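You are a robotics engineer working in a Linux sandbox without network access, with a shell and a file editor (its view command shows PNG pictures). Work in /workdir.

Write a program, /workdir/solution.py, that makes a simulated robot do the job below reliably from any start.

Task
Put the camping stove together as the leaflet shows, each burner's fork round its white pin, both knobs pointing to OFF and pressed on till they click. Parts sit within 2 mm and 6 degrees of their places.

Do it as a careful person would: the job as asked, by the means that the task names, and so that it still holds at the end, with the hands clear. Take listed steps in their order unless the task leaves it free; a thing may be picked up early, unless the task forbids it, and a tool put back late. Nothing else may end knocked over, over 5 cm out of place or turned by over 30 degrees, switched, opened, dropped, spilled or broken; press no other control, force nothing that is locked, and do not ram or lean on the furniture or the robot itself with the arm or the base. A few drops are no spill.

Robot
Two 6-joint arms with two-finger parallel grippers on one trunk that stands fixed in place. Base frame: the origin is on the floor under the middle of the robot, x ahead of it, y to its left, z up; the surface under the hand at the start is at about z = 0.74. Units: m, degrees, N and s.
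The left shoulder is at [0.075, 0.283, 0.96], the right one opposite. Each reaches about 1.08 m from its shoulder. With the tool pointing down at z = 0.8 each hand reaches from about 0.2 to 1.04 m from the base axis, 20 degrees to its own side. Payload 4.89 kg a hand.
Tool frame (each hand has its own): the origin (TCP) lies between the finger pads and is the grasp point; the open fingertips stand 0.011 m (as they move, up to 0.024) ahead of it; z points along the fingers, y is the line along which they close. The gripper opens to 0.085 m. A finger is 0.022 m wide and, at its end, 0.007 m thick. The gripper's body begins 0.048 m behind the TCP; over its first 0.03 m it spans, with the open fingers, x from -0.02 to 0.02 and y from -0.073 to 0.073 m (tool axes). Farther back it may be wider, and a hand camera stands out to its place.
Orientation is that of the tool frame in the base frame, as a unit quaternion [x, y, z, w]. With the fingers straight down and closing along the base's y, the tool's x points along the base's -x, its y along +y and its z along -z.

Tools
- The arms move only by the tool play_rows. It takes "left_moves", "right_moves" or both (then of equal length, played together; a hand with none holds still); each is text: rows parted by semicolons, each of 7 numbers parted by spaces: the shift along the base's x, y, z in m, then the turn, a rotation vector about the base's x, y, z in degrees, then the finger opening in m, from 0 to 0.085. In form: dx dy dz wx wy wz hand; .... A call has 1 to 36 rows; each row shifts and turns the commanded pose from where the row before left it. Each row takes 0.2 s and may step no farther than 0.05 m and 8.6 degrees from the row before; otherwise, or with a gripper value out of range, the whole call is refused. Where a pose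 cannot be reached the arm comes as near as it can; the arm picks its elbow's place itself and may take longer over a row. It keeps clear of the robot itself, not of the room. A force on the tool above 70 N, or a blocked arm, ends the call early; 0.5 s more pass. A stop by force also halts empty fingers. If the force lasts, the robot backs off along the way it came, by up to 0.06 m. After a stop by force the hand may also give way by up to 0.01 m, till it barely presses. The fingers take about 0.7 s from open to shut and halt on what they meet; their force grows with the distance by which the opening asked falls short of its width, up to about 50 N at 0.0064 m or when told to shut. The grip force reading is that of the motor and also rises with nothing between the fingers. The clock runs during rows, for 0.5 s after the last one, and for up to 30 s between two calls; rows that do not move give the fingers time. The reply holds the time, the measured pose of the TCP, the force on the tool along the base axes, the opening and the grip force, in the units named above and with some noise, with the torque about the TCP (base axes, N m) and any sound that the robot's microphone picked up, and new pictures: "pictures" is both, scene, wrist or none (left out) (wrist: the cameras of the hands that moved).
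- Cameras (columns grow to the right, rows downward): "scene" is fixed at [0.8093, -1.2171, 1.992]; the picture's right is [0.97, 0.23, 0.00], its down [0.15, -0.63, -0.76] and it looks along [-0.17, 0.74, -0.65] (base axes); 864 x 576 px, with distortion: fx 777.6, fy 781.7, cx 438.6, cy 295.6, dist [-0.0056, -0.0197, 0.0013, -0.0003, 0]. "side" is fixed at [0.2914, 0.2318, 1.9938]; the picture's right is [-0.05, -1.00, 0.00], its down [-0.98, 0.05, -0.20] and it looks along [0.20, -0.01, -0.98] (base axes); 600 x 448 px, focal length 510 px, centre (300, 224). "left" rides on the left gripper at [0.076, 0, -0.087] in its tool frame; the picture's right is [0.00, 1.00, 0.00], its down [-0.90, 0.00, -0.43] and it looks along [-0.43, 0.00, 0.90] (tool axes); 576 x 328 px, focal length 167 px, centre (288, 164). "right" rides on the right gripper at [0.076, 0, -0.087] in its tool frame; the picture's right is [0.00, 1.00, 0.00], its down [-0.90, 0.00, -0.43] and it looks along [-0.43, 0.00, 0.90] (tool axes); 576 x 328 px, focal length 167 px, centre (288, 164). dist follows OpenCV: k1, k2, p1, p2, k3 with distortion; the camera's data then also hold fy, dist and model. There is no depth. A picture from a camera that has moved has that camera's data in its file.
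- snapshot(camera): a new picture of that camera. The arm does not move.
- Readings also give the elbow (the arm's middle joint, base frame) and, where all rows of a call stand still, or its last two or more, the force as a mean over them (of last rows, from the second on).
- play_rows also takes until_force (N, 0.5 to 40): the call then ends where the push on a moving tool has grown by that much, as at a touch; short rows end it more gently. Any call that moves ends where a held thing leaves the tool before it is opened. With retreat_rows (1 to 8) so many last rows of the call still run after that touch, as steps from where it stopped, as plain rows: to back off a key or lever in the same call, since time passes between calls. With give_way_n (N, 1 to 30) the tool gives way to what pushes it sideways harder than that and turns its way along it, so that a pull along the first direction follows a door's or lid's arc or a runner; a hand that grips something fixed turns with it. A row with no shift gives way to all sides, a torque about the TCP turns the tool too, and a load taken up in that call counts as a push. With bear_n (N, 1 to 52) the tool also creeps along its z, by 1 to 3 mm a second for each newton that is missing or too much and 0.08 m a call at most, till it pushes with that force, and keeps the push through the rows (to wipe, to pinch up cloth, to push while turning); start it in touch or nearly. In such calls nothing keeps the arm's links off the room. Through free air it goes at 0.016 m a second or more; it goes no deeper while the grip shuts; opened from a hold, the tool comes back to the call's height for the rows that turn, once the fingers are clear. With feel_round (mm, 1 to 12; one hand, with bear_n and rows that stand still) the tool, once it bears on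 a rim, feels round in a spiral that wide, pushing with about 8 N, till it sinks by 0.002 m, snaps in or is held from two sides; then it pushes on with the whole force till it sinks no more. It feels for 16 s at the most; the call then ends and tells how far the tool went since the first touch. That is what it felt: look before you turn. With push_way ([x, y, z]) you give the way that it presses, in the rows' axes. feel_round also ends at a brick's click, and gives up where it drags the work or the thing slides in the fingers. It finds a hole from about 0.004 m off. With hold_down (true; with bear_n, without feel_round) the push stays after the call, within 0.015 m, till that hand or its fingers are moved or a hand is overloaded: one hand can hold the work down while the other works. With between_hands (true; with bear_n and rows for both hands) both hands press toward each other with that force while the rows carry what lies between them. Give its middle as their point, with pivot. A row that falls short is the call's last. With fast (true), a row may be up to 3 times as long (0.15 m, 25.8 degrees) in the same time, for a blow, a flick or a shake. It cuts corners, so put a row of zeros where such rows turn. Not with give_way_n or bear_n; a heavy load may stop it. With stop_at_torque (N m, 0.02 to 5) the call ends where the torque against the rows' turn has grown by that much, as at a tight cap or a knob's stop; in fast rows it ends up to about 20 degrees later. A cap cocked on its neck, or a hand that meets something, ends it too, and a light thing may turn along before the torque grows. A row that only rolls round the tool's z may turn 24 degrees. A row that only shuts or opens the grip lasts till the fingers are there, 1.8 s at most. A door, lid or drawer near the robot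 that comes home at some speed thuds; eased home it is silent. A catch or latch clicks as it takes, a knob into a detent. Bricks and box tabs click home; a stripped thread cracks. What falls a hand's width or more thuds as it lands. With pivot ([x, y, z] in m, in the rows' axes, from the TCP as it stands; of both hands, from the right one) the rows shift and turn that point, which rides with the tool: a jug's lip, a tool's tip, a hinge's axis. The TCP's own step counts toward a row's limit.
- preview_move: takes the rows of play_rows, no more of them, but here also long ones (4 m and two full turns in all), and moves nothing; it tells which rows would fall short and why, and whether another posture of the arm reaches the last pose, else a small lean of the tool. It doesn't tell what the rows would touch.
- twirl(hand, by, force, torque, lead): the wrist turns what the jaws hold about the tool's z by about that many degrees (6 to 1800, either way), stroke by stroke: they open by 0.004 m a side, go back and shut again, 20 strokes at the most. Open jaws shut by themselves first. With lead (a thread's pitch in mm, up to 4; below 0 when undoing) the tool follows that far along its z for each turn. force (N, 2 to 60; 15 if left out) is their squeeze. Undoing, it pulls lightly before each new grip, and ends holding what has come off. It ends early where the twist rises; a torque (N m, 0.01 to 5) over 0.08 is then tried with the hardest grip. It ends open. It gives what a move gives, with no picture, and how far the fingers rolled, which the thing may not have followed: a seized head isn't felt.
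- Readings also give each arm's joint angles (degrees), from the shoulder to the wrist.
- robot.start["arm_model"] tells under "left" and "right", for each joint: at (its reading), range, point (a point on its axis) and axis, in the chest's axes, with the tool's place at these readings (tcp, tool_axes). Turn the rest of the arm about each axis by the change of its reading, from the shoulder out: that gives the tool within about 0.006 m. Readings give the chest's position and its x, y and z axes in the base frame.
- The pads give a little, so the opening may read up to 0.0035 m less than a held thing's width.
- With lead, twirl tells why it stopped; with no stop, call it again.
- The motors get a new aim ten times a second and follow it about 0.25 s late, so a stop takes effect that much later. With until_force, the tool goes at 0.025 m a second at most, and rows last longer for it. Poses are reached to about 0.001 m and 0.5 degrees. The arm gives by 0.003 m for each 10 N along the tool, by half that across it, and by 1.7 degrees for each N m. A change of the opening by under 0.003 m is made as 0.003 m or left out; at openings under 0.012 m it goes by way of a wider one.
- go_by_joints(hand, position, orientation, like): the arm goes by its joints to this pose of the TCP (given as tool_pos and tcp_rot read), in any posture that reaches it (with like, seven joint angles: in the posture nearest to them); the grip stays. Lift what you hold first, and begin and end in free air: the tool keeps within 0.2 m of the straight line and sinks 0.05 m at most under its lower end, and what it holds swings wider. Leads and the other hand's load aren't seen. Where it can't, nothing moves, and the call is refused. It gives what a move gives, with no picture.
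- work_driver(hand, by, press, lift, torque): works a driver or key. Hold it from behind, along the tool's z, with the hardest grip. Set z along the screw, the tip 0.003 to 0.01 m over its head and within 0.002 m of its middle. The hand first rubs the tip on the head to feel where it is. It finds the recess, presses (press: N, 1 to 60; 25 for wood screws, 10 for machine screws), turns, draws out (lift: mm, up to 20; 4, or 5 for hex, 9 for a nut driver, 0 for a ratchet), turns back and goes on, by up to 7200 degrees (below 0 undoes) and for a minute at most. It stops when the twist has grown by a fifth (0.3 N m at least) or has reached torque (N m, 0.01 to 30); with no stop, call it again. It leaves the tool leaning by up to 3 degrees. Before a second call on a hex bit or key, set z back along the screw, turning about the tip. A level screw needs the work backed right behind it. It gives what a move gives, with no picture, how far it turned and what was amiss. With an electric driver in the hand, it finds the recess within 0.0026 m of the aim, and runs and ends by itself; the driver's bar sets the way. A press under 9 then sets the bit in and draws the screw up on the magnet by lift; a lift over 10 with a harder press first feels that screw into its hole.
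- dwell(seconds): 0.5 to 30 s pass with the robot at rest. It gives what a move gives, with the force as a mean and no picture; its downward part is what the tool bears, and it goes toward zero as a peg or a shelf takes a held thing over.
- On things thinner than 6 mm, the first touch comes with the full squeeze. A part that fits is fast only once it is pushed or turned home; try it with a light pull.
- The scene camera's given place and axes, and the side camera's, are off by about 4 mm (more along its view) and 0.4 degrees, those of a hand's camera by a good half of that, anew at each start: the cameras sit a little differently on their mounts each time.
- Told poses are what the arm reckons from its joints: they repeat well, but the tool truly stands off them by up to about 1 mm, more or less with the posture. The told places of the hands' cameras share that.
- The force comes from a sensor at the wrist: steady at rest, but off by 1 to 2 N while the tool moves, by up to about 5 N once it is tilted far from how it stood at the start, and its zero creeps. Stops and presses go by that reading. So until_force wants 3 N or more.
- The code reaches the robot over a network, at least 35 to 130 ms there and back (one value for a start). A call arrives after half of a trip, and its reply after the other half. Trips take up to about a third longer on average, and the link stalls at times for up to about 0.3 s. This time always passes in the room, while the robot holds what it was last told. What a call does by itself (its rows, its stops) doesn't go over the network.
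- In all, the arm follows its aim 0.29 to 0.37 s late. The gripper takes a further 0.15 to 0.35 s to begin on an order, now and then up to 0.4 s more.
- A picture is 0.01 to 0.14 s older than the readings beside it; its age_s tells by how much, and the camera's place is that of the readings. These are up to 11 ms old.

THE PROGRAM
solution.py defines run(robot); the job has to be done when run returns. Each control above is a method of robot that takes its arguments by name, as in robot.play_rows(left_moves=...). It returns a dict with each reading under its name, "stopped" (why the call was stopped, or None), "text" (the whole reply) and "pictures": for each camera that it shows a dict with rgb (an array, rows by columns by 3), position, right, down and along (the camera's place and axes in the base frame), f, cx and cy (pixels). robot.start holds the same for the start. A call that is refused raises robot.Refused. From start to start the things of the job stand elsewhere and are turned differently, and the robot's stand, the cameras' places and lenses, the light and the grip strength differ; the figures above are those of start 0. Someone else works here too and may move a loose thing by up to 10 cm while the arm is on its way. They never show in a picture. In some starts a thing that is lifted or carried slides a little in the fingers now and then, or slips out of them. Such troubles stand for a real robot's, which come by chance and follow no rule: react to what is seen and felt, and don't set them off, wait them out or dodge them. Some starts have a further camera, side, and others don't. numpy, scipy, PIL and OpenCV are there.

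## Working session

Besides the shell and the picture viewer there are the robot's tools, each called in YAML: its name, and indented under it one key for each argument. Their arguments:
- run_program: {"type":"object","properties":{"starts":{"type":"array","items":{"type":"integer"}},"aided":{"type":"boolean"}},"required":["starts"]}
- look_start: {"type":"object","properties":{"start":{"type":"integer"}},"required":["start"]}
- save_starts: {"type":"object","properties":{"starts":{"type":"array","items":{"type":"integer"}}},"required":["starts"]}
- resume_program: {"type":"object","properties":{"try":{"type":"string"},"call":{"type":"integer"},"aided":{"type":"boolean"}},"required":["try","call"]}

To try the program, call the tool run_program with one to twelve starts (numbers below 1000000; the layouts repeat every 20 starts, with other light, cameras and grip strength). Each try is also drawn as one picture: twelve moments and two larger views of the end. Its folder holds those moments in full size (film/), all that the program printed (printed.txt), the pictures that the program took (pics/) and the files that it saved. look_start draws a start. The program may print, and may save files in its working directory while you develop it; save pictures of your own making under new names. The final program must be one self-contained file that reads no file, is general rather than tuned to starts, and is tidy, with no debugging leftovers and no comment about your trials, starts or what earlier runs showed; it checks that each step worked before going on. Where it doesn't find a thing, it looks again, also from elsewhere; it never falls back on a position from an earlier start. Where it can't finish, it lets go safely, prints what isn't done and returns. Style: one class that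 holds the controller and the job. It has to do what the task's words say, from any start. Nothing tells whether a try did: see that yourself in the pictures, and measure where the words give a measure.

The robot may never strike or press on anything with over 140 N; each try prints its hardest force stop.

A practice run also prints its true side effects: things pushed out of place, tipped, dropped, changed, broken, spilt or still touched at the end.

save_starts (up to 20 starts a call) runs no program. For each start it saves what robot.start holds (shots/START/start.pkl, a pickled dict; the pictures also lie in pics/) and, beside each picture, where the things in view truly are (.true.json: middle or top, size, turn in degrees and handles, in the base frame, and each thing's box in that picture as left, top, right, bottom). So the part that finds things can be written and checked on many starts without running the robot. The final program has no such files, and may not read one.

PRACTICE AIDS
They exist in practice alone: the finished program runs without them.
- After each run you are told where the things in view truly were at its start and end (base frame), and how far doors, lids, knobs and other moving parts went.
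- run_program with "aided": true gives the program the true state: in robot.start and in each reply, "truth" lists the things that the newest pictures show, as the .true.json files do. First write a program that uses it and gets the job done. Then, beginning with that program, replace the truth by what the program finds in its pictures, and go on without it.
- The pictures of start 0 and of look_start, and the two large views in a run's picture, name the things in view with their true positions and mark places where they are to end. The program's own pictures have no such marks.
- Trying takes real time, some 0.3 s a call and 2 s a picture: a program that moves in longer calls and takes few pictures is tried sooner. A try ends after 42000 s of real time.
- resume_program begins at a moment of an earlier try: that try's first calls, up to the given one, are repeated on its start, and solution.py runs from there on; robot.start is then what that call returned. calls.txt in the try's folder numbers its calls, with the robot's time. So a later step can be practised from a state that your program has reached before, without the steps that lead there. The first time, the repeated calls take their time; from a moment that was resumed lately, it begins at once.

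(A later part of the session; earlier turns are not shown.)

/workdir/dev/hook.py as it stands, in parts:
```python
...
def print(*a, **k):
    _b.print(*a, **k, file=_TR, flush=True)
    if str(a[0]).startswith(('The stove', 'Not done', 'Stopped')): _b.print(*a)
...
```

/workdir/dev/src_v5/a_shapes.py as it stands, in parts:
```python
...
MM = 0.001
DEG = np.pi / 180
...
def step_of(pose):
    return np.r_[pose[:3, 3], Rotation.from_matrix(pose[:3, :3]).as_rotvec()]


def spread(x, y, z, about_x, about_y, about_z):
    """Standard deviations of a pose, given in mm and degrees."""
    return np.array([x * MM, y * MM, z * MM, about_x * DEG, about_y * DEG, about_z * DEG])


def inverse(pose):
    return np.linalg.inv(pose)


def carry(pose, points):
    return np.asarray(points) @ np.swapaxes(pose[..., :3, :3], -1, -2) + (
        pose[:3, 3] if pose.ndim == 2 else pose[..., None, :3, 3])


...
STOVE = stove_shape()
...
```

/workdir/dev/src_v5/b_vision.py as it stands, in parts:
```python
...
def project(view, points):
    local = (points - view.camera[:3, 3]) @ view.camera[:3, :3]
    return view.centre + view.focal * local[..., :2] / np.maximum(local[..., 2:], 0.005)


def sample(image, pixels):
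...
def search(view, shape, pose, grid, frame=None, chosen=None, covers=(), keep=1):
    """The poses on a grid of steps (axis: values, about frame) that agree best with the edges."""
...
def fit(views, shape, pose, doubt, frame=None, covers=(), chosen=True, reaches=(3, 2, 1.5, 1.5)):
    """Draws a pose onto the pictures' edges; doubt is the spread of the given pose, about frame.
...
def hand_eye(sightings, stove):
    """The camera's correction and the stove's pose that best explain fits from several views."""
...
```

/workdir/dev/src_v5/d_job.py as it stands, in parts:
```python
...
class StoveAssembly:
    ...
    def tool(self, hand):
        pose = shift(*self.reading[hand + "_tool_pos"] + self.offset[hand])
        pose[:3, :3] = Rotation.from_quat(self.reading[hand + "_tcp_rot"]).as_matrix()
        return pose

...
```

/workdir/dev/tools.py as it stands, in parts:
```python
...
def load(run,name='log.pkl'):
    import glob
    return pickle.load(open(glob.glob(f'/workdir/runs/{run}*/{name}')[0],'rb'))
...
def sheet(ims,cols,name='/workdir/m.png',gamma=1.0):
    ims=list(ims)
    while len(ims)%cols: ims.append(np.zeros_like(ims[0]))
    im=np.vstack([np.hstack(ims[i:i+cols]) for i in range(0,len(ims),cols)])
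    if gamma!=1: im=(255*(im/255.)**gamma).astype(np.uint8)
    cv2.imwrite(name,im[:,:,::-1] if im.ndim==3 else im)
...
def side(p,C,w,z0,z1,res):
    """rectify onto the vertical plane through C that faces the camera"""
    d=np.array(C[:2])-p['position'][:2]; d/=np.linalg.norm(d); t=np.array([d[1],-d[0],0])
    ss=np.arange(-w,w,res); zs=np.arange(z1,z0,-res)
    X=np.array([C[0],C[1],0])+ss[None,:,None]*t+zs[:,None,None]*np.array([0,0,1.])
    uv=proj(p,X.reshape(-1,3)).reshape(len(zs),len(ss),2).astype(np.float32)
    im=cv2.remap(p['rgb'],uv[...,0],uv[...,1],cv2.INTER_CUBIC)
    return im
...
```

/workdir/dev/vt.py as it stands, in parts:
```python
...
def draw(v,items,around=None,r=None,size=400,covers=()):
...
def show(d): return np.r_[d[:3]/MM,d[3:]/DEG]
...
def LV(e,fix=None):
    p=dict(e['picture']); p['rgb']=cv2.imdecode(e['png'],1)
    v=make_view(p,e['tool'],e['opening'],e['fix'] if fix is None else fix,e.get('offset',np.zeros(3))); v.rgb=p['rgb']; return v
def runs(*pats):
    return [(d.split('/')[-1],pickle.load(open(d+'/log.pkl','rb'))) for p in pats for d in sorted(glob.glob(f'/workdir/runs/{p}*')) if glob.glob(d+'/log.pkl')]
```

```bash
cd /workdir; sed -n 1,260p src/b_vision.py
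```

```text
# ---------------------------------------------------------------- seeing

STANDING = spread(3, 3, 0.3, 0.1, 0.1, 5)
FALLEN = spread(4, 4, 4, 10, 10, 5)


def make_view(picture, tool, opening, fix, offset):
    """A hand camera's picture, ready for measuring.

    fix corrects the camera's told pose on the hand, offset the hand's in the room.
    """
    told = shift(*picture["position"] + offset)
    told[:3, :3] = Rotation.from_matrix(
        np.c_[picture["right"], picture["down"], picture["along"]]).as_matrix()
    rgb = cv2.GaussianBlur(picture["rgb"].astype(np.float32) + 1, (0, 0), 0.6)
    grey = rgb.mean(2)
    low, high = np.percentile(grey, (50, 90))
    image = rgb / np.median(rgb[(grey >= low) & (grey <= high)], axis=0)
    view = SimpleNamespace(
        image=image, field=edge_field(image), tints=tints(image), told=told, camera=told @ fix,
        tool=tool, focal=picture["f"], centre=np.array([picture["cx"], picture["cy"]]) - 0.5,
        clear=np.pad(np.ones(np.subtract(grey.shape, 2)), 1))
    return masked(view, carry(tool, hand_solids(opening)[[0, *range(3, 11)]]))


def masked(view, solids):
    """The view without what the convex solids hide; clear is the distance to that in pixels."""
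    free = (view.clear > 0).astype(np.uint8)
    for corners in solids:
        pixels = np.round(project(view, corners)).astype(np.int32)
        cv2.fillConvexPoly(free, cv2.convexHull(pixels), 0)
    return SimpleNamespace(**{**vars(view), "clear": cv2.distanceTransform(free, cv2.DIST_L2, 3)})


def anchored(view, frame):
    """The view with its camera's pose counted in another frame."""
    return SimpleNamespace(**{**vars(view), "camera": inverse(frame) @ view.camera})


def tints(image):
    """How well each pixel shows each of the parts' colours, from 0 to 1."""
    red = np.clip(np.log(image[..., 0] / image[..., 1]) / 0.15 - 1.5, 0, 1)
    brass = np.clip(np.log(image[..., 1] / image[..., 2]) / 0.15 - 1.2, 0, 1) * (1 - red)
    black = np.clip((0.58 - image.mean(2)) / 0.16, 0, 1) * (1 - red - brass)
    return {"red": red, "brass": brass, "black": black, "steel": 1 - red - brass - 0.6 * black}


def edge_field(image, floor=0.014):
    """Edge strength from 0 to 1, with the doubled angle of the edge's normal."""
    dx = cv2.Sobel(image, cv2.CV_32F, 1, 0, scale=1 / 8)
    dy = cv2.Sobel(image, cv2.CV_32F, 0, 1, scale=1 / 8)
    xx, yy, xy = ((a * b).mean(2) for a, b in ((dx, dx), (dy, dy), (dx, dy)))
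    power = xx + yy + floor ** 2
    return np.dstack([(xx - yy) / power, 2 * xy / power])


def project(view, points):
    local = (points - view.camera[:3, 3]) @ view.camera[:3, :3]
    return view.centre + view.focal * local[..., :2] / np.maximum(local[..., 2:], 0.005)


def sample(image, pixels):
    flat = np.clip(pixels, -9, 9999).reshape(-1, 2).astype(np.float32)
    rows = np.resize(flat, (len(flat) // 1024 + 1, 1024, 2)) if len(flat) else flat[None]
    if not len(flat):
        return np.zeros(pixels.shape[:-1] + image.shape[2:])
    values = cv2.remap(image, rows, None, cv2.INTER_LINEAR)
    return values.reshape(-1, *image.shape[2:])[:len(flat)].reshape(
        pixels.shape[:-1] + image.shape[2:])


def outline(view, pose, points, tangents):
    """Pixels of edge samples and the edges' normals in the picture."""
    pixels = project(view, carry(pose, points))
    along = project(view, carry(pose, points + 0.1 * MM * tangents)) - pixels
    along /= np.linalg.norm(along, axis=-1, keepdims=True) + 1e-12
    return pixels, along[..., ::-1] * (1, -1)


def in_sight(view, points, bodies, margin=1.5):
    """Which points are in the picture, not behind the fingers and not behind the bodies."""
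    seen = sample(view.clear, project(view, points)) > margin
    lengths = np.r_[np.arange(1.2, 12, 0.6), np.arange(12, 90, 1.5)] * MM
    for shape, pose in bodies:
        start = carry(inverse(pose), points)
        ray = carry(inverse(pose), view.camera[:3, 3]) - start
        ray /= np.linalg.norm(ray, axis=1, keepdims=True)
        near = np.flatnonzero(seen & (np.linalg.norm(np.cross(start, ray), axis=1) < 0.1))
        rays = start[near, None] + lengths[:, None] * ray[near, None]
        seen[near] = ~inside(shape, rays).any(1)
    return seen


def edges_in_sight(view, shape, pose, covers=()):
    """Which edge samples show in the picture; of a black part only its outline does."""
    seen = in_sight(view, carry(pose, shape.points), [(shape, pose), *covers])
    if shape.colour == "black":
        ray = shape.points - carry(inverse(pose), view.camera[:3, 3])
        ray /= np.linalg.norm(ray, axis=1, keepdims=True)
        beyond = shape.points[:, None] + np.arange(1.5, 9)[:, None] * MM * ray[:, None]
        seen &= ~inside(shape, beyond).any(1)
    return seen


def agreement(field, pixels, normals):
    doubled = np.stack([normals[..., 0] ** 2 - normals[..., 1] ** 2,
                        2 * normals[..., 0] * normals[..., 1]], -1)
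    return (sample(field, pixels) * doubled).sum(-1)


def evenly(chosen, most):
    index = np.flatnonzero(chosen)
    return index[np.linspace(0, len(index) - 1, min(len(index), most)).astype(int)]


def search(view, shape, pose, grid, frame=None, chosen=None, covers=(), keep=1):
    """The poses on a grid of steps (axis: values, about frame) that agree best with the edges."""
    frame = pose if frame is None else frame
    if chosen is None:
        chosen = edges_in_sight(view, shape, pose, covers)
    index = evenly(chosen, 320)
    if not len(index):
        return [pose]
    steps = np.array(list(itertools.product(*(grid.get(axis, [0.0]) for axis in range(6)))))
    poses = frame @ nudge(steps) @ inverse(frame) @ pose
    field = view.field * (view.clear[..., None] > 1.5)
    scores = np.concatenate([
        agreement(field, *outline(view, poses[i:i + 500], shape.points[index],
                                  shape.tangents[index])).mean(1)
        for i in range(0, len(poses), 500)])
    cells = np.array(np.unravel_index(np.arange(len(steps)),
                                      [len(grid.get(axis, [0])) for axis in range(6)])).T
    best = []
    for _ in range(keep):
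        top = scores.argmax()
        best.append(poses[top])
        scores[abs(cells - cells[top]).max(1) <= 1] = -1
    return best


def find_edges(view, pixels, normals, stroke, reach):
    """Offset along each normal to the edge or stroke that is there, and its strength."""
    offsets = np.arange(-reach - 1.75, reach + 1.76, 0.25)
    profile = sample(view.image, pixels[:, None] + offsets[:, None] * normals[:, None])
    grey = profile.mean(2)
    contrast = np.where(stroke[:, None], (grey[:, 12:] + grey[:, :-12]) / 2 - grey[:, 6:-6],
                        np.sqrt(((profile[:, 9:-3] - profile[:, 3:-9]) ** 2).mean(2)))
    before, here, after = contrast[:, :-2], contrast[:, 1:-1], contrast[:, 2:]
    offsets = offsets[7:-7]
    merit = here * ((here >= before) & (here > after)) * np.exp(-0.7 * (offsets / reach) ** 2)
    pick = np.arange(len(pixels)), merit.argmax(1)
    bend = np.minimum(before[pick] - 2 * here[pick] + after[pick], -1e-9)
    fraction = np.clip(0.5 * (before[pick] - after[pick]) / bend, -0.5, 0.5)
    strength = np.where(merit[pick] > 0, here[pick], 0)
    return offsets[pick[1]] + 0.25 * fraction, strength ** 2 / (strength ** 2 + 0.035 ** 2)


def misfit(view, shape, seen, poses, reach):
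    """Offsets to the picture's edges, their strengths, and how the further poses change them."""
    pixels, normals = outline(view, poses[0], shape.points[seen], shape.tangents[seen])
    offsets, strength = find_edges(view, pixels, normals, shape.stroke[seen], reach)
    changes = ((project(view, carry(poses[1:], shape.points[seen])) - pixels) * normals).sum(2).T
    support = np.maximum(agreement(view.field, pixels, normals), 0)
    return offsets, strength, changes, np.where(shape.stroke[seen], strength, support)


def fit(views, shape, pose, doubt, frame=None, covers=(), chosen=True, reaches=(3, 2, 1.5, 1.5)):
    """Draws a pose onto the pictures' edges; doubt is the spread of the given pose, about frame.

    Returns the pose, the share of its edges that are in sight, the share of these that were
    found (match), and the weight matrix of the measurement.
    """
    frame = pose if frame is None else frame
    hold = inverse(frame) @ pose
    step = np.zeros(6)
    for round_, reach in enumerate(reaches):
        if round_ % 2 == 0:
            seen = np.array([chosen & edges_in_sight(view, shape, pose, covers) for view in views])
            if seen.sum() < 12:
                return SimpleNamespace(pose=pose, match=0.0, share=0.0, weight=np.zeros((6, 6)))
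        poses = frame @ nudge(step + 1e-5 * np.eye(7, 6, -1)) @ hold
        offsets, strength, changes, support = map(np.concatenate, zip(*(
            misfit(view, shape, mask, poses, reach) for view, mask in zip(views, seen)
            if mask.any())))
        slope, change = changes / 1e-5, np.zeros(6)
        for scale in (reach / 2, reach / 3, reach / 4, reach / 4):
            weights = strength / (1 + ((offsets - slope @ change) / scale) ** 2) / 0.8 ** 2
            weight = slope.T @ (weights[:, None] * slope)
            change = np.linalg.solve(weight + np.diag(doubt ** -2.0),
                                     slope.T @ (weights * offsets) - step / doubt ** 2)
        step = step + change
        pose = frame @ nudge(step) @ hold
    match = np.mean(support * np.exp(-0.5 * ((offsets - slope @ change) / 0.7) ** 2))
    return SimpleNamespace(pose=pose, match=match, share=seen.mean(), weight=weight)


def from_above(view, z, centre, span, cell=2 * MM):
    """The picture laid out on the level plane at z."""
    xs, ys = (np.arange(middle - span, middle + span, cell) for middle in centre[:2])
    pixels = project(view, np.dstack([*np.meshgrid(xs, ys), np.full((len(ys), len(xs)), z)]))
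    field = edge_field(sample(view.image, pixels)) * (sample(view.clear, pixels) > 2)[..., None]
    return SimpleNamespace(xs=xs, ys=ys, z=z, cell=cell, pixels=pixels,
                           field=cv2.GaussianBlur(field.astype(np.float32), (0, 0), 0.7))


def correlate(layer, points, values, cell):
    """For each cell of the layer, the mean of value times layer at the points round that cell."""
    cells = np.round(points[:, :2] / cell).astype(int)
    half = abs(cells).max()
    kernel = np.zeros((2 * half + 1, 2 * half + 1), np.float32)
    np.add.at(kernel, (cells[:, 1] + half, cells[:, 0] + half), values / len(points))
    return cv2.filter2D(layer.astype(np.float32), -1, kernel, borderType=cv2.BORDER_CONSTANT)


def sweep(plane, shape, foot_z, yaws=(0,), bonus=0, count=3):
    """Upright poses, best first, whose edges near the plane show best in it."""
    flat = (abs(shape.points[:, 2] + foot_z - plane.z) < 4.5 * MM) & ~shape.stroke & ~shape.key
    found = []
    for yaw in yaws:
        pose = turn("z", yaw)
        angle = 2 * np.arctan2(*carry(pose, shape.tangents[flat])[:, 1::-1].T)
        score = bonus - sum(
            correlate(plane.field[..., channel], carry(pose, shape.points[flat]), wave, plane.cell)
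            for channel, wave in enumerate((np.cos(angle), np.sin(angle))))
        for _ in range(count):
            row, column = np.unravel_index(score.argmax(), score.shape)
            found.append((score[row, column],
                          shift(plane.xs[column], plane.ys[row], foot_z) @ pose))
            cv2.circle(score, (int(column), int(row)), int(0.015 / plane.cell), -1.0, -1)
    return [pose for _, pose in sorted(found, key=lambda entry: -entry[0])[:count]]


def stem_shows(views, shape, pose):
    """Whether the upper face of a burner top shows the stem, as a disc in a darker ring."""
    rings = np.array([[circle(shape.radius / MM - STEM_INSET, z)[:, :3] * (scale, scale, 1) * MM
                       for z in 10 + np.sign(pose[2, 2]) * np.array([4, 7, 10])]
                      for scale in (0.88, 1.12)])
    inner, outer = np.dstack([sample(view.image, project(view, carry(pose, rings))).mean(-1)
                              for view in views])
    return np.median(inner - 1.1 * outer, axis=-1).max() > 0


def sighting(views, shape, seen, covers=()):
    """A fit, scored from 0 to 1 by its edges, its colour and the side that it shows."""
    skin = carry(seen.pose, shape.skin)
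    tint = np.concatenate([
        sample(view.tints[shape.colour], project(view, skin[in_sight(view, skin, covers)]))
        for view in views])
    factors = [1.5 * tint.sum() / max(len(tint), 1), seen.share / 0.25]
    if shape.kind == "burner top" and abs(seen.pose[2, 2]) > 0.8:
        factors.append(1 if stem_shows(views, shape, seen.pose) == (seen.pose[2, 2] < 0) else 0.25)
    return SimpleNamespace(shape=shape, pose=seen.pose,
                           score=seen.match * np.minimum(factors, 1).prod())


def pointing(view, knob):
    """The knob's pose, turned half round if its white pointer shows at the other end."""
    ends = carry(knob, [[(side * x * MM, 0, 27 * MM) for x in (4, 6, 8)] for side in (1, -1)])
    pointer, tail = sample(view.image, project(view, ends))[..., 1].mean(1)
```

```bash
cd /workdir; cat > dev/t40.py <<'E'
import re,glob,sys,numpy as np,collections
np.set_printoptions(precision=1,suppress=True,linewidth=200)
for d in sorted(glob.glob('/workdir/runs/01[3-8]*')):
    try: T=open(d+'/trace.txt').read().splitlines()
    except: continue
    hand=None; ys=collections.defaultdict(list); cal={}; part=None; sl=[]
    for l in T:
        m=re.match(r' calibrated (\w+) \[(.*?)\]',l)
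        if m: cal[m[1]]=np.array(m[2].split(),float)
        m=re.match(r'== (.*?) #',l)
        if m: part=m[1]
        m=re.match(r'  plan #\d+ v\d+ (left|right)',l)
        if m: hand=m[1]
        m=re.match(r'  held #\d+ (v\d+) \[(.*?)\] (SLID)?',l)
        if m:
            v=np.array(m[2].split(),float)
            if m[3]: sl.append((part.split()[-1],m[1],v))
            elif 'knob' not in part: ys[hand].append(v[:3])
    print(d[-12:],*[f"{h} cal {cal[h]} held {np.mean(ys[h],0) if ys[h] else ''}" for h in cal])
    for s in sl: print('      SLID',*s)
E
python3 dev/t40.py; cat runs/018_start64/pics/188_left.json; grep -l dist runs/018_*/pics/0[0-1]*left.json | head
```

```text
/013_start40 left cal [ 0.8  1.4 -0.7  0.   0.2 -0.1] held [0.2 0.1 0.1] right cal [-0.2 -2.8 -1.4  0.1  0.1  0.2] held [ 0.1 -0.1  0. ]
/013_start41 left cal [ 1.4  0.6  4.6  0.5  0.1 -0.1] held [-0.3 -0.6  0.1] right cal [-2.  -0.8  2.9  0.2  0.2  0.1] held [-0.1 -0.1  0.1]
/013_start42 left cal [-0.  -1.9 -0.9  0.1 -0.2 -0.1] held [-0.2 -0.3 -0.1] right cal [-2.   1.6 -0.9 -0.1  0.4  0. ] held [ 0.2 -0.1  0. ]
/013_start43 left cal [-0.4  0.7  3.4  0.1 -0.3 -0. ] held [-0.4  0.4 -0.1] right cal [-1.5  0.8  0.1  0.2  0.2 -0.2] held 
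/013_start44 left cal [-0.3 -0.4  2.5  0.1 -0.1 -0.3] held [-0.3  0.4  0.2] right cal [-0.7 -0.2  3.3  0.2  0.1  0. ] held [-0.4 -0.1  0.5]
/013_start45 left cal [-0.4  0.2 -1.3  0.5  0.  -0.4] held [-0.7 -0.5  0.1] right cal [-0.4  0.5  2.7  0.1  0.1 -0.2] held [ 0.2 -0.4 -0.1]
/013_start46 left cal [ 3.6 -0.2  1.7 -0.  -0.1 -0.1] held [-0.   0.1 -0. ] right cal [-0.9  1.  -1.2  0.4  0.   0.1] held [-0.1  0.  -0. ]
/013_start47 left cal [-1.3 -1.1  2.2  0.1 -0.1 -0.2] held [ 0.2 -0.6  0. ] right cal [ 0.6  0.9  4.4  0.   0.1 -0.1] held 
/015_start43 left cal [-0.5  0.9  3.2  0.1 -0.3 -0.1] held  right cal [-1.4  1.2 -0.1  0.2  0.2 -0.2] held 
/015_start44 left cal [-0.3  0.   2.4  0.3 -0.1 -0.2] held  right cal [-0.7 -0.8  3.8  0.1  0.1 -0.1] held 
/015_start46 left cal [ 3.6 -0.3  1.9 -0.1 -0.1 -0. ] held  right cal [-0.9  0.8 -1.3  0.4  0.1  0. ] held 
016_start108 left cal [-0.   1.4 -2.9 -0.2  0.1 -0.3] held [0.3 0.1 0.1] right cal [-1.9 -0.2  1.3 -0.1  0.3  0.1] held [ 0.3 -0.3  0.1]
      SLID base v44 [-0.1 -0.1 -0.1 -0.  -0.1  5.5]
      SLID base v79 [ 1.5  0.2 -1.   0.1 -1.5 -1.4]
016_start109 left cal [-0.4  1.6  0.5  0.3 -0.   0. ] held [0.3 0.2 0.1] right cal [-0.8  0.3  0.3  0.2  0.4 -0. ] held [ 0.   0.2 -0.1]
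016_start110 left cal [-1.6  0.7 -4.1  0.2  0.   0.1] held [-0.1 -0.8 -0. ] right cal [ 1.2  1.1  2.1 -0.1  0.3  0.1] held [-0.2 -0.2 -0.1]
016_start111 left cal [-0.3  0.2 -3.1  0.  -0.1 -0.1] held [-0.5  0.8 -0.1] right cal [ 1.5 -0.4 -2.4 -0.1  0.2  0. ] held [0.5 0.2 0.1]
016_start112 left cal [-0.9  1.  -1.9  0.3  0.2 -0.1] held [-0.1  0.3 -0.1] right cal [-0.9  0.2  3.5  0.   0.1  0.1] held [-0.  -0.1  0. ]
      SLID support v99 [-0.3  0.4  1.1 -0.3 -7.9 -0.1]
016_start113 left cal [ 1.5  1.4  2.1  0.2 -0.1 -0.3] held [-0.4  0.2  0. ] right cal [-2.   1.1 -2.6 -0.   0.2  0.1] held [ 0.2 -0.4 -0. ]
      SLID base v57 [-2.7  0.4  2.7 -0.  -2.9 -1.7]
      SLID base v161 [ 1.2  0.3  0.4  0.   0.1 -5.2]
/016_start43 left cal [-0.7  0.5  3.5  0.  -0.3 -0.1] held [-0.1  0.3 -0. ] right cal [-1.5  1.   0.2  0.2  0.2 -0.2] held [-0.1 -0.2  0.2]
/016_start44 left cal [-0.4 -0.3  2.3  0.2 -0.2 -0.1] held [-0.2  0.3 -0. ] right cal [-0.8 -0.6  3.8  0.1  0.1 -0. ] held [ 0.   0.1 -0. ]
      SLID ring v21 [-1.1  0.2  7.6  0.3 -0.6  0.6]
      SLID knob v118 [-2.3  0.4  5.6 -0.1  4.7 -0.5]
017_start110 left cal [-1.5  1.  -4.7  0.2  0.   0.2] held [-0.4 -0.7 -0.1] right cal [ 1.4  1.1  2.  -0.1  0.4  0.1] held [0.3 0.5 0.1]
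017_start113 left cal [ 1.6  1.7  1.4  0.1 -0.1 -0.3] held [0.1 0.2 0. ] right cal [-2.   1.3 -2.9 -0.   0.2  0.2] held [-0.  -0.2  0. ]
/018_start54 left cal [-1.2  0.   0.7  0.2  0.  -0.1] held [-0.3  0.3 -0. ] right cal [ 2.4  0.5  3.   0.  -0.  -0.2] held [-0.4 -0.2 -0.1]
      SLID base v30 [ 0.1 -0.6 -0.7 -0.  -0.1 -0. ]
      SLID base v36 [ 0.   0.3 -0.2 -0.  -0.2  1.2]
/018_start55 left cal [ 1.   2.2  0.5  0.   0.1 -0.1] held [-0.4 -0.4 -0. ] right cal [ 0.9  1.4 -1.1  0.1 -0.1 -0. ] held [ 0.3 -0.2  0.1]
      SLID base v32 [ 0.3 -0.9  0.2  1.   0.1 -5.5]
/018_start56 left cal [-1.6  2.3  0.7  0.2 -0.  -0.3] held [-0.4 -0.5 -0.1] right cal [ 2.   0.7 -0.1  0.1  0.2 -0.2] held [-0.3 -0.1  0. ]
/018_start57 left cal [ 0.4  2.1  3.8  0.3 -0.1 -0.3] held [0.4 0.5 0.1] right cal [-1.6 -0.3  1.   0.   0.1 -0.3] held [-0.1  0.1 -0.1]
      SLID ring v28 [ 0.6  1.5 -1.4  0.1 -0.2  0.2]
      SLID top v71 [-0.4  0.5  4.7  0.  -0.   0. ]
/018_start58 left cal [-1.1 -0.4  2.   0.1  0.1 -0.4] held [ 0.1  0.4 -0.1] right cal [ 0.5  1.8  5.2  0.  -0.   0. ] held [-0.2  0.  -0.1]
      SLID ring v19 [ 0.5 -1.  -1.8 -0.2 -0.2 -0.2]
      SLID ring v25 [ 1.1  1.2 -1.3  0.1 -0.   0.3]
/018_start59 left cal [ 0.   2.3  0.6  0.1 -0.1 -0.1] held [ 0.2  0.8 -0. ] right cal [-0.2 -0.  -3.5 -0.2 -0.1 -0. ] held [ 0.1 -0.1  0. ]
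      SLID ring v24 [ 1.1  1.7  1.3 -0.1  0.4  0.1]
      SLID top v47 [-0.6  0.9  0.9 -0.   0.  -0. ]
/018_start60 left cal [ 1.1 -0.7  1.3  0.4  0.1 -0.2] held [-0.2  0.3 -0. ] right cal [-1.6  1.5 -3.2  0.  -0.2 -0.3] held [ 1.8 -0.2  0.2]
      SLID base v33 [-0.3  0.5 -0.3 -0.  -0.2 -6.8]
/018_start61 left cal [-0.8  2.4  0.2  0.2  0.1 -0.1] held [ 0.  -0.5 -0.1] right cal [-0.5  1.2 -0.2  0.5 -0.1 -0.1] held [0.3 0.2 0. ]
/018_start62 left cal [-1.1 -1.6  0.7  0.3 -0.  -0.2] held [-0.5  0.9  0. ] right cal [-1.   2.2  2.2  0.1 -0.3 -0.2] held [ 0.4 -0.2  0. ]
      SLID knob v93 [ 1.5  0.7  0.8 -0.   0.1  0. ]
/018_start63 left cal [-2.9  0.9  3.1  0.2  0.1 -0. ] held [-0.1  0.5 -0.1] right cal [ 0.5  0.  -1.   0.1  0.2  0. ] held [0.1 0.  0.1]
/018_start64 left cal [ 1.2  2.1 -5.2 -0.2  0.1 -0.2] held [-0.  -1.  -0.1] right cal [-0.6 -1.  -3.1  0.1  0.1 -0.1] held [ 0.3 -0.4  0. ]
      SLID base v29 [-2.  -0.8 -0.6 -0.1 -0.2 -0.4]
      SLID knob v66 [-7.8  0.8  8.2  0.1  8.5 -0.3]
/018_start65 left cal [-1.2  0.3 -2.4  0.  -0.  -0.1] held [ 0.1 -0.3 -0. ] right cal [-1.4  0.9 -1.1  0.1  0.1  0.1] held [ 0.   0.1 -0. ]
{"position": [0.5706, 0.1776, 0.9982], "right": [-0.7104, 0.7038, 0.0053], "down": [0.6354, 0.6379, 0.4352], "along": [0.3028, 0.3125, -0.9004], "f": 166.8, "cx": 288.0, "cy": 164.0, "age_s": 0.048}
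```

```bash
cd /workdir; cat > dev/t41.py <<'E'
exec(open('/workdir/dev/vt.py').read())
name,L=runs('018_start64')[0]
ims=[]
for i in (1,2,3,4):
    v=LV(L[i],L[20]['fix']); ims.append(draw(v,[],None,1))
sheet(ims,2)
print([(i,e['hand'] if 'hand' in e else None,list(e['notes'])) for i,e in enumerate(L[:20])])
E
python3 dev/t41.py; grep -n "def hand_solids" -A32 src/*.py
```

```text
[(0, None, []), (1, None, []), (2, None, []), (3, None, []), (4, None, []), (5, None, []), (6, None, ['scan']), (7, None, ['scan']), (8, None, ['scan']), (9, None, []), (10, None, []), (11, None, []), (12, None, []), (13, None, []), (14, None, ['scan']), (15, None, ['scan']), (16, None, ['scan']), (17, None, ['scan']), (18, None, ['upright']), (19, None, ['held'])]
src/a_shapes.py:310:def hand_solids(opening):
src/a_shapes.py-311-    """Convex pieces of fingers, body and camera: eight corners each, in the tool frame."""
src/a_shapes.py-312-    half, tip = opening / 2 / MM, tip_length(opening) / MM
src/a_shapes.py-313-    knuckle = 62 + 0.15 * half
src/a_shapes.py-314-    slabs = [((-20, 20, -42, 42, -70), (-18, 18, -25, 25, -50)),
src/a_shapes.py-315-             ((-56, 38, -38, 38, -190), (-56, 38, -38, 38, -78)),
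src/a_shapes.py-316-             ((38, 98, -22, 22, -120), (66, 94, -22, 22, -80))]
src/a_shapes.py-317-    pieces = [[(x, y, z) for x0, x1, y0, y1, z in slab for x in (x0, x1) for y in (y0, y1)]
src/a_shapes.py-318-              for slab in slabs]
src/a_shapes.py-319-    finger = [((11, half, half + 7.5, tip), (11, half, half + 11, tip - 7)),
src/a_shapes.py-320-              ((11, half, half + 11, tip - 7), (12, half, half + 12, tip - 36)),
src/a_shapes.py-321-              ((14, half, half + 14, tip - 36), (19, half, half + 31, tip - 48)),
src/a_shapes.py-322-              ((19, half, half + 31, tip - 48), (19, 5, knuckle, -57 - 0.3 * half))]
src/a_shapes.py-323-    for side in (-1, 1):
src/a_shapes.py-324-        pieces += [[(x, side * y, z) for width, y0, y1, z in slab
src/a_shapes.py-325-                    for x in (-width, width) for y in (y0, y1)] for slab in finger]
src/a_shapes.py-326-    return np.array(pieces, float) * MM
src/a_shapes.py-327-
```

View /workdir/m.png

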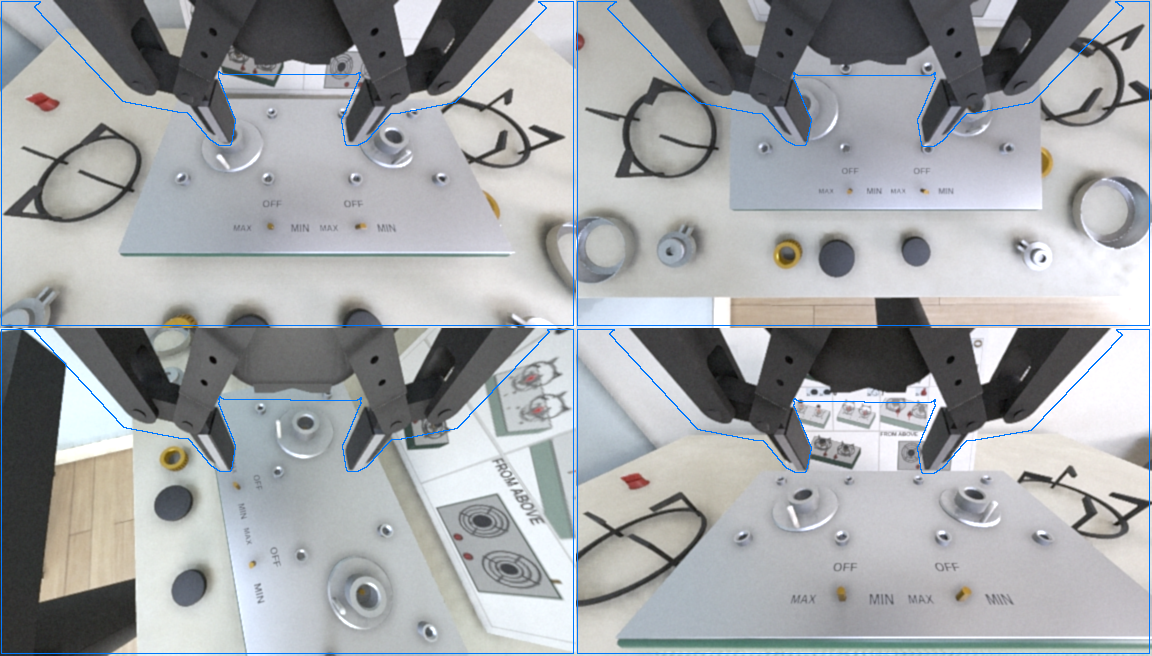

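```bash
cd /workdir; cat > dev/t42.py <<'E'
exec(open('/workdir/dev/vt.py').read())
def jaws_middle(views):
    """Sideways offset, in the tool frame, at which the open fingers show alike to either side."""
    x, y, z = np.meshgrid(np.arange(-11, 12, 2.), np.arange(38, 60, 0.5), np.arange(-20, 12, 2.))
    x=np.full_like(x,11.)
    left = np.stack([x,y,z],-1)[:, :1]*MM
    offsets = np.arange(-4, 4.01, 0.1) * MM
    grids = np.array([[left*(1,side,1) + (0,o,0) for side in (1,-1)] for o in offsets])
    fields = np.median([np.linalg.norm(sample(v.field, project(v, carry(v.tool, grids))),axis=-1) for v in views],axis=0)
    c=(fields[:,0]*fields[:,1]).reshape(len(offsets),-1).mean(1)/(fields**2).reshape(len(offsets),-1).mean(1)
    return offsets[c.argmax()],c.max()
for pat in sys.argv[1:]:
  for d in sorted(glob.glob(f'/workdir/runs/{pat}*')):
    L=pickle.load(open(d+'/log.pkl','rb'))
    out=[]
    for idx,k in ((range(1,6),6),(range(9,14),14)):
        fix=L[k]['fix']
        vs=[LV(L[i],fix) for i in idx]
        o,c=jaws_middle(vs)
        ys=[(inverse(e['notes']['held'][0])@e['notes']['held'][1]) for e in L if 'held' in e['notes'] and np.allclose(e['fix'],fix)]
        ys=[(e['notes']['held'][1][1,3]-e['notes']['held'][0][1,3])/MM for e in L if 'held' in e['notes'] and np.allclose(e['fix'],fix)]
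        out.append(f"mirror {o/MM:5.1f} ({c:.2f}) single {[round(jaws_middle([v])[0]/MM,1) for v in vs]} held {np.median(ys) if ys else np.nan:5.1f}")
    print(d[-11:],*out)
E
python3 dev/t42.py 018 013 2>&1 | sed 's/np.float64//g'
```

```text
018_start54 mirror   0.1 (0.94) single [(0.0), (0.4), (-0.6), (0.2), (0.7)] held   0.2 mirror   0.1 (0.95) single [(0.2), (0.3), (-0.2), (0.0), (0.1)] held  -0.3
018_start55 mirror  -0.4 (0.87) single [(-0.6), (-0.5), (-0.4), (-0.8), (0.3)] held  -0.5 mirror  -0.1 (0.96) single [(0.0), (-0.3), (-0.2), (-0.2), (0.0)] held  -0.1
018_start56 mirror  -0.7 (0.91) single [(-0.7), (-0.6), (-0.9), (-0.8), (0.2)] held  -0.2 mirror  -0.2 (0.95) single [(0.0), (-0.3), (-0.2), (-0.5), (0.1)] held   0.0
018_start57 mirror   0.8 (0.95) single [(1.0), (0.9), (0.4), (0.8), (0.3)] held   0.5 mirror   0.1 (0.94) single [(0.2), (0.0), (-0.1), (0.3), (-0.1)] held   0.0
018_start58 mirror   0.4 (0.95) single [(0.6), (0.4), (1.0), (0.6), (-0.7)] held   0.5 mirror   0.0 (0.96) single [(0.0), (-0.1), (0.0), (0.0), (0.0)] held   0.0
018_start59 mirror   0.5 (0.96) single [(0.7), (0.7), (0.1), (0.8), (0.3)] held   0.9 mirror  -0.1 (0.95) single [(-0.1), (0.0), (-0.3), (0.0), (-0.1)] held  -0.0
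018_start60 mirror   0.3 (0.91) single [(0.6), (0.4), (0.4), (0.6), (-0.3)] held   0.4 mirror  -0.4 (0.95) single [(-0.6), (-0.3), (-0.2), (-0.4), (-0.3)] held  -0.3
018_start61 mirror  -0.4 (0.93) single [(-0.6), (-0.5), (-0.4), (-0.6), (0.5)] held  -0.7 mirror   0.0 (0.90) single [(-0.1), (0.0), (-0.4), (0.0), (0.2)] held   0.1
018_start62 mirror   0.6 (0.94) single [(0.7), (0.8), (0.8), (0.6), (-0.2)] held   0.9 mirror  -0.1 (0.97) single [(0.1), (0.1), (0.0), (-0.1), (-0.6)] held  -0.0
018_start63 mirror   0.5 (0.94) single [(0.4), (0.9), (-0.3), (0.7), (0.5)] held   0.5 mirror   0.1 (0.95) single [(0.1), (0.1), (-0.2), (0.2), (0.3)] held   0.0
018_start64 mirror  -0.9 (0.95) single [(-0.9), (-1.1), (-0.5), (-1.2), (-0.2)] held  -0.5 mirror  -0.3 (0.95) single [(-0.1), (-0.4), (-0.2), (-0.4), (-0.2)] held  -0.5
018_start65 mirror  -0.2 (0.96) single [(-0.2), (-0.3), (-0.5), (-0.4), (0.5)] held  -0.3 mirror  -0.1 (0.95) single [(0.2), (-0.2), (-0.1), (-0.1), (0.2)] held  -0.0
013_start40 mirror   0.0 (0.91) single [(0.0), (-0.1), (0.9), (0.2), (-0.8)] held   0.1 mirror   0.0 (0.94) single [(-0.1), (0.4), (0.1), (-0.2), (-0.1)] held  -0.0
013_start41 mirror  -0.5 (0.94) single [(-0.7), (-0.6), (-0.4), (-0.5), (0.2)] held  -0.7 mirror  -0.2 (0.89) single [(-0.3), (-0.2), (-0.2), (-0.2), (-0.1)] held  -0.2
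013_start42 mirror  -0.1 (0.93) single [(-0.1), (0.0), (-0.6), (0.2), (0.5)] held  -0.2 mirror  -0.2 (0.97) single [(-0.1), (-0.3), (-0.1), (-0.3), (-0.1)] held  -0.2
013_start43 mirror   0.6 (0.96) single [(0.9), (0.7), (0.7), (0.8), (-0.3)] held   0.3 mirror   0.0 (0.94) single [(0.2), (0.1), (0.0), (-0.1), (-0.1)] held   nan
013_start44 mirror   0.7 (0.94) single [(1.1), (0.7), (-0.3), (0.8), (0.6)] held   0.5 mirror  -0.1 (0.94) single [(-0.1), (0.0), (-0.2), (-0.1), (-0.1)] held  -0.2
013_start45 mirror  -0.5 (0.95) single [(-0.7), (-0.7), (-0.7), (-0.4), (0.4)] held  -0.6 mirror  -0.2 (0.94) single [(-0.2), (-0.3), (-0.4), (-0.2), (-0.1)] held  -0.4
013_start46 mirror   0.4 (0.94) single [(0.6), (0.4), (0.6), (0.7), (-0.3)] held   0.1 mirror   0.0 (0.93) single [(0.2), (0.0), (-0.2), (0.1), (0.0)] held  -0.1
013_start47 mirror  -0.5 (0.92) single [(-0.8), (-0.8), (-0.2), (-0.4), (0.3)] held  -0.6 mirror   0.0 (0.95) single [(0.2), (0.0), (-0.3), (-0.2), (0.1)] held   nan
```

```bash
cd /workdir; cat > dev/t43.py <<'E'
exec(open('/workdir/dev/vt.py').read())
name,L=runs(sys.argv[1])[0]
ref=None
for i,e in enumerate(L[:int(sys.argv[2])]):
    v=LV(e)
    rel=inverse(v.tool)@v.told
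    if ref is None: ref=rel
    print(i,e.get('hand'),(rel[:3,3]/MM).round(1),show(step_of(inverse(ref)@rel))[3:], 'tcp px',project(SimpleNamespace(**{**vars(v),'camera':v.told}),v.tool[:3,3]).round(1), 'yaw',round(np.degrees(np.arctan2(v.tool[1,1],v.tool[0,1]))-90), v.tool[:3,3].round(2))
E
python3 dev/t43.py 018_start64 30
```

```text
0 None [ 75.7  -0.9 -86.3] [-0. -0. -0.] tcp px [289.4 210.4] yaw 0 [0.54 0.16 1.04]
1 None [ 75.7  -0.4 -86.3] [ 0.01 -0.01 -0.01] tcp px [288.7 210.4] yaw 0 [0.55 0.13 0.9 ]
2 None [ 75.2  -0.9 -86.2] [-0.03  0.12  0.11] tcp px [289.1 209.8] yaw 0 [0.55 0.13 0.9 ]
3 None [ 76.4  -0.1 -86. ] [ 0.26  0.03 -0.01] tcp px [288.1 212.3] yaw 75 [0.55 0.13 0.9 ]
4 None [ 75.9  -0.8 -86.1] [-0.03  0.09 -0.  ] tcp px [289.  210.7] yaw 0 [0.55 0.13 0.9 ]
5 None [ 75.1   0.1 -86.6] [-0.07  0.09  0.03] tcp px [287.6 209.2] yaw -75 [0.55 0.13 0.9 ]
6 None [ 75.1  -0.8 -86.2] [ 0.11  0.07 -0.07] tcp px [289.  210.1] yaw 0 [0.46 0.2  0.93]
7 None [ 75.2  -1.  -86.7] [0.08 0.03 0.03] tcp px [289.4 209.6] yaw 0 [0.5  0.48 0.93]
8 None [ 75.5  -0.6 -86.4] [ 0.02 -0.03 -0.02] tcp px [288.9 210.2] yaw 0 [0.69 0.52 0.94]
9 None [ 75.8   0.2 -86.8] [0.01 0.04 0.01] tcp px [287.6 210. ] yaw 0 [0.55 0.07 0.91]
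10 None [ 76.1   0.1 -86.9] [-0.06 -0.01  0.03] tcp px [287.9 210. ] yaw 0 [0.55 0.07 0.91]
11 None [ 75.9   0.1 -87.1] [0.2  0.08 0.02] tcp px [287.6 210.4] yaw 75 [0.55 0.07 0.91]
12 None [ 75.8   0.  -86.9] [-0.05 -0.01 -0.1 ] tcp px [287.9 209.8] yaw 0 [0.55 0.07 0.91]
13 None [ 75.7   0.1 -87.2] [-0.08  0.14  0.01] tcp px [287.5 209.2] yaw -75 [0.55 0.07 0.91]
14 None [ 75.6  -0.1 -87.2] [ 0.03  0.03 -0.06] tcp px [288.  209.4] yaw 0 [ 0.46 -0.    0.93]
15 None [ 75.7   0.  -87.2] [ 0.02  0.02 -0.05] tcp px [287.9 209.5] yaw 0 [ 0.5  -0.28  0.93]
16 None [ 75.8  -0.1 -87.1] [ 0.05 -0.03  0.  ] tcp px [288.3 209.9] yaw 0 [ 0.7  -0.32  0.94]
17 None [ 75.5  -0.5 -86.2] [0.04 0.01 0.01] tcp px [288.8 210.4] yaw 0 [ 0.49 -0.27  0.85]
18 None [ 75.8  -0.7 -86. ] [-0.02  0.09 -0.01] tcp px [288.7 210.7] yaw 0 [ 0.45 -0.2   0.8 ]
19 None [ 75.6  -0.2 -86. ] [ 0.1  -0.01 -0.01] tcp px [288.3 210.9] yaw 0 [0.59 0.26 0.9 ]
20 None [ 75.5  -0.5 -85.9] [ 0.09  0.09 -0.06] tcp px [288.5 210.9] yaw 0 [0.59 0.26 0.89]
21 None [ 75.6  -0.3 -86.2] [-0.04  0.   -0.03] tcp px [288.5 210.3] yaw 0 [0.59 0.28 0.88]
22 None [ 75.3  -1.1 -86.4] [ 0.04  0.12 -0.06] tcp px [289.3 210. ] yaw 0 [0.45 0.55 0.85]
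23 None [ 75.3  -0.9 -85.8] [0.01 0.11 0.03] tcp px [289.  210.5] yaw -15 [0.41 0.62 0.8 ]
24 None [ 75.6  -0.5 -86.1] [ 0.    0.04 -0.09] tcp px [288.6 210.6] yaw 0 [0.59 0.05 0.9 ]
25 None [ 75.7  -0.8 -86. ] [-0.04  0.07 -0.08] tcp px [288.9 210.7] yaw 0 [0.59 0.06 0.89]
26 None [ 75.5  -0.3 -85.9] [ 0.1   0.03 -0.02] tcp px [288.3 210.8] yaw 0 [0.59 0.07 0.88]
27 None [ 75.4  -0.9 -86.9] [ 0.08 -0.    0.05] tcp px [289.4 209.7] yaw 0 [0.45 0.42 0.85]
28 None [ 76.4   0.2 -86.1] [ 0.12  0.17 -0.03] tcp px [287.2 211.8] yaw -247 [0.39 0.42 0.8 ]
29 None [ 75.   -0.6 -86.3] [-0.04  0.04 -0.02] tcp px [288.7 209.4] yaw -40 [0.59 0.2  0.89]
```

```bash
cd /workdir; cat > dev/t44.py <<'E'
exec(open('/workdir/dev/vt.py').read())
src=open('/workdir/dev/t42.py').read()
exec(src[src.index('def jaws_middle'):src.index('for pat in')])
def close_in(view, pose):
    steps = np.arange(-10, 11, 2.5) * MM
    pose = search(view, STOVE, pose, {0: steps, 1: steps, 2: steps[1::3], 5: np.arange(-1.5, 2, 1.5) * DEG})[0]
    return fit([view], STOVE, pose, spread(5, 5, 5, 1, 1, 2))
for pat in sys.argv[1:]:
  for d in sorted(glob.glob(f'/workdir/runs/{pat}*')):
    L=pickle.load(open(d+'/log.pkl','rb'))
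    out=[]
    for idx,k in ((range(1,6),6),(range(9,14),14)):
      for mode in (0,1):
        fix=L[k]['fix']; stove=L[k]['stove']
        S=[]; lever=None
        for i in idx:
            v=LV(L[i],fix)
            if mode:
                if lever is None: lever=v.told[:3,:3].T@(v.told[:3,3]-v.tool[:3,3])
                v.told=v.told.copy(); v.told[:3,3]=v.tool[:3,3]+v.told[:3,:3]@lever; v.camera=v.told@fix
            S.append((v,close_in(v,stove)))
        f,st=hand_eye(S,stove)
        res=[]
        for v,s in S:
            res.append(step_of(inverse(s.pose)@v.camera@inverse(v.told@f)@st)[:3]/MM)
        for v,s in S: v.camera=v.told@f
        out.append(f"| m {jaws_middle([v for v,_ in S])[0]/MM:5.1f} res {np.sqrt(np.mean(np.square(res),0)).round(1)}")
    print(d[-11:],*out,flush=True)
E
python3 dev/t44.py 018 2>&1 | sed 's/np.float64//g'
```

```text
018_start54 | m   0.2 res [0.2 0.2 0.4] | m   0.1 res [0.2 0.1 0.5] | m   0.1 res [0.1 0.1 0.3] | m   0.1 res [0.1 0.1 0.3]
018_start55 | m  -0.4 res [0.1 0.  0.4] | m   0.2 res [0.2 0.  0.4] | m  -0.1 res [0.1 0.2 0.3] | m   0.0 res [0.1 0.2 0.3]
018_start56 | m  -0.7 res [0.1 0.1 0.3] | m  -0.1 res [0.1 0.1 0.4] | m  -0.2 res [0.2 0.1 0.3] | m   0.0 res [0.1 0.1 0.3]
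018_start57 | m   0.8 res [0.2 0.1 0.3] | m   0.2 res [0.1 0.1 0.3] | m   0.1 res [0.1 0.1 0.3] | m  -0.2 res [0.1 0.  0.2]
018_start58 | m   0.4 res [0.1 0.1 0.3] | m   0.0 res [0.1 0.  0.4] | m   0.1 res [0.1 0.1 0.3] | m   0.0 res [0.1 0.1 0.3]
018_start59 | m   0.5 res [0.2 0.1 0.5] | m   0.1 res [0.1 0.  0.4] | m  -0.1 res [0.3 0.1 0.3] | m  -0.2 res [0.1 0.1 0.3]
018_start60 | m   0.4 res [0.2 0.1 0.4] | m   0.1 res [0.1 0.  0.4] | m  -0.3 res [0.1 0.1 0.5] | m  -0.2 res [0.2 0.1 0.5]
018_start61 | m  -0.4 res [0.1 0.1 0.3] | m   0.1 res [0.2 0.1 0.4] | m  -0.1 res [0.1 0.  0.3] | m  -0.1 res [0.1 0.1 0.3]
018_start62 | m   0.6 res [0.1 0.  0.4] | m   0.1 res [0.1 0.1 0.4] | m  -0.1 res [0.1 0.1 0.2] | m  -0.3 res [0.1 0.1 0.2]
018_start63 | m   0.5 res [0.1 0.1 0.4] | m   0.1 res [0.1 0.1 0.4] | m   0.1 res [0.1 0.1 0.3] | m   0.0 res [0.1 0.1 0.4]
018_start64 | m  -0.8 res [0.2 0.1 0.5] | m   0.0 res [0.2 0.2 0.4] | m  -0.3 res [0.2 0.1 0.3] | m  -0.1 res [0.2 0.2 0.3]
018_start65 | m  -0.3 res [0.2 0.1 0.4] | m   0.0 res [0.1 0.1 0.4] | m  -0.1 res [0.2 0.1 0.3] | m  -0.1 res [0.1 0.1 0.3]
```

```bash
cd /workdir; cat dev/hook.py | grep -n -E "make_view|offset|fix|def view" ; grep -n "make_view\|offset" src/*.py | grep -v offsets; grep -n "def apart" -A4 src/a_shapes.py; cat dev/build.sh
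```

```text
51:_mv = make_view
52:def make_view(picture, tool, opening, fix, offset):
53:    v = _mv(picture, tool, opening, fix, offset); j = _JOB[0]
56:        _LOG.append(dict(picture={**picture, 'rgb': None}, png=cv2.imencode('.png', picture['rgb'])[1], tool=tool, opening=opening, fix=fix, offset=offset, stove=j.stove, table=j.table,
68:_wrap(_S, 'calibrate', lambda r, j, h: print(' calibrated', h, _d(j.fix[h]), j.offset[h] * 1000, _p(j.stove)))
src/b_vision.py:8:def make_view(picture, tool, opening, fix, offset):
src/b_vision.py:11:    fix corrects the camera's told pose on the hand, offset the hand's in the room.
src/b_vision.py:13:    told = shift(*picture["position"] + offset)
src/c_plan.py:139:    offset = np.sign(base[1]) * np.arcsin(0.134 / np.maximum(distance, 0.14))
src/c_plan.py:140:    return distance, (np.arctan2(wrist[..., 1], wrist[..., 0]) + offset) / DEG
src/d_job.py:30:        self.offset = dict.fromkeys(HANDS, np.zeros(3))
src/d_job.py:43:        pose = shift(*self.reading[hand + "_tool_pos"] + self.offset[hand])
src/d_job.py:92:        return make_view(picture, self.tool(hand), self.gap(hand), self.fix[hand],
src/d_job.py:93:                         self.offset[hand])
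src/d_job.py:208:            self.offset[hand] = known[:3, 3] - self.stove[:3, 3]
77:def apart(a, b):
78-    return np.linalg.norm(a[:2, 3] - b[:2, 3])
79-
80-
81-def upright(pose):
#!/bin/sh
cd /workdir
if [ "$1" = final ]; then cat src/*.py > solution.py; else cat src/*.py dev/hook.py $1 > solution.py; fi
python3 -c "import ast;ast.parse(open('solution.py').read())" && wc -l solution.py
```

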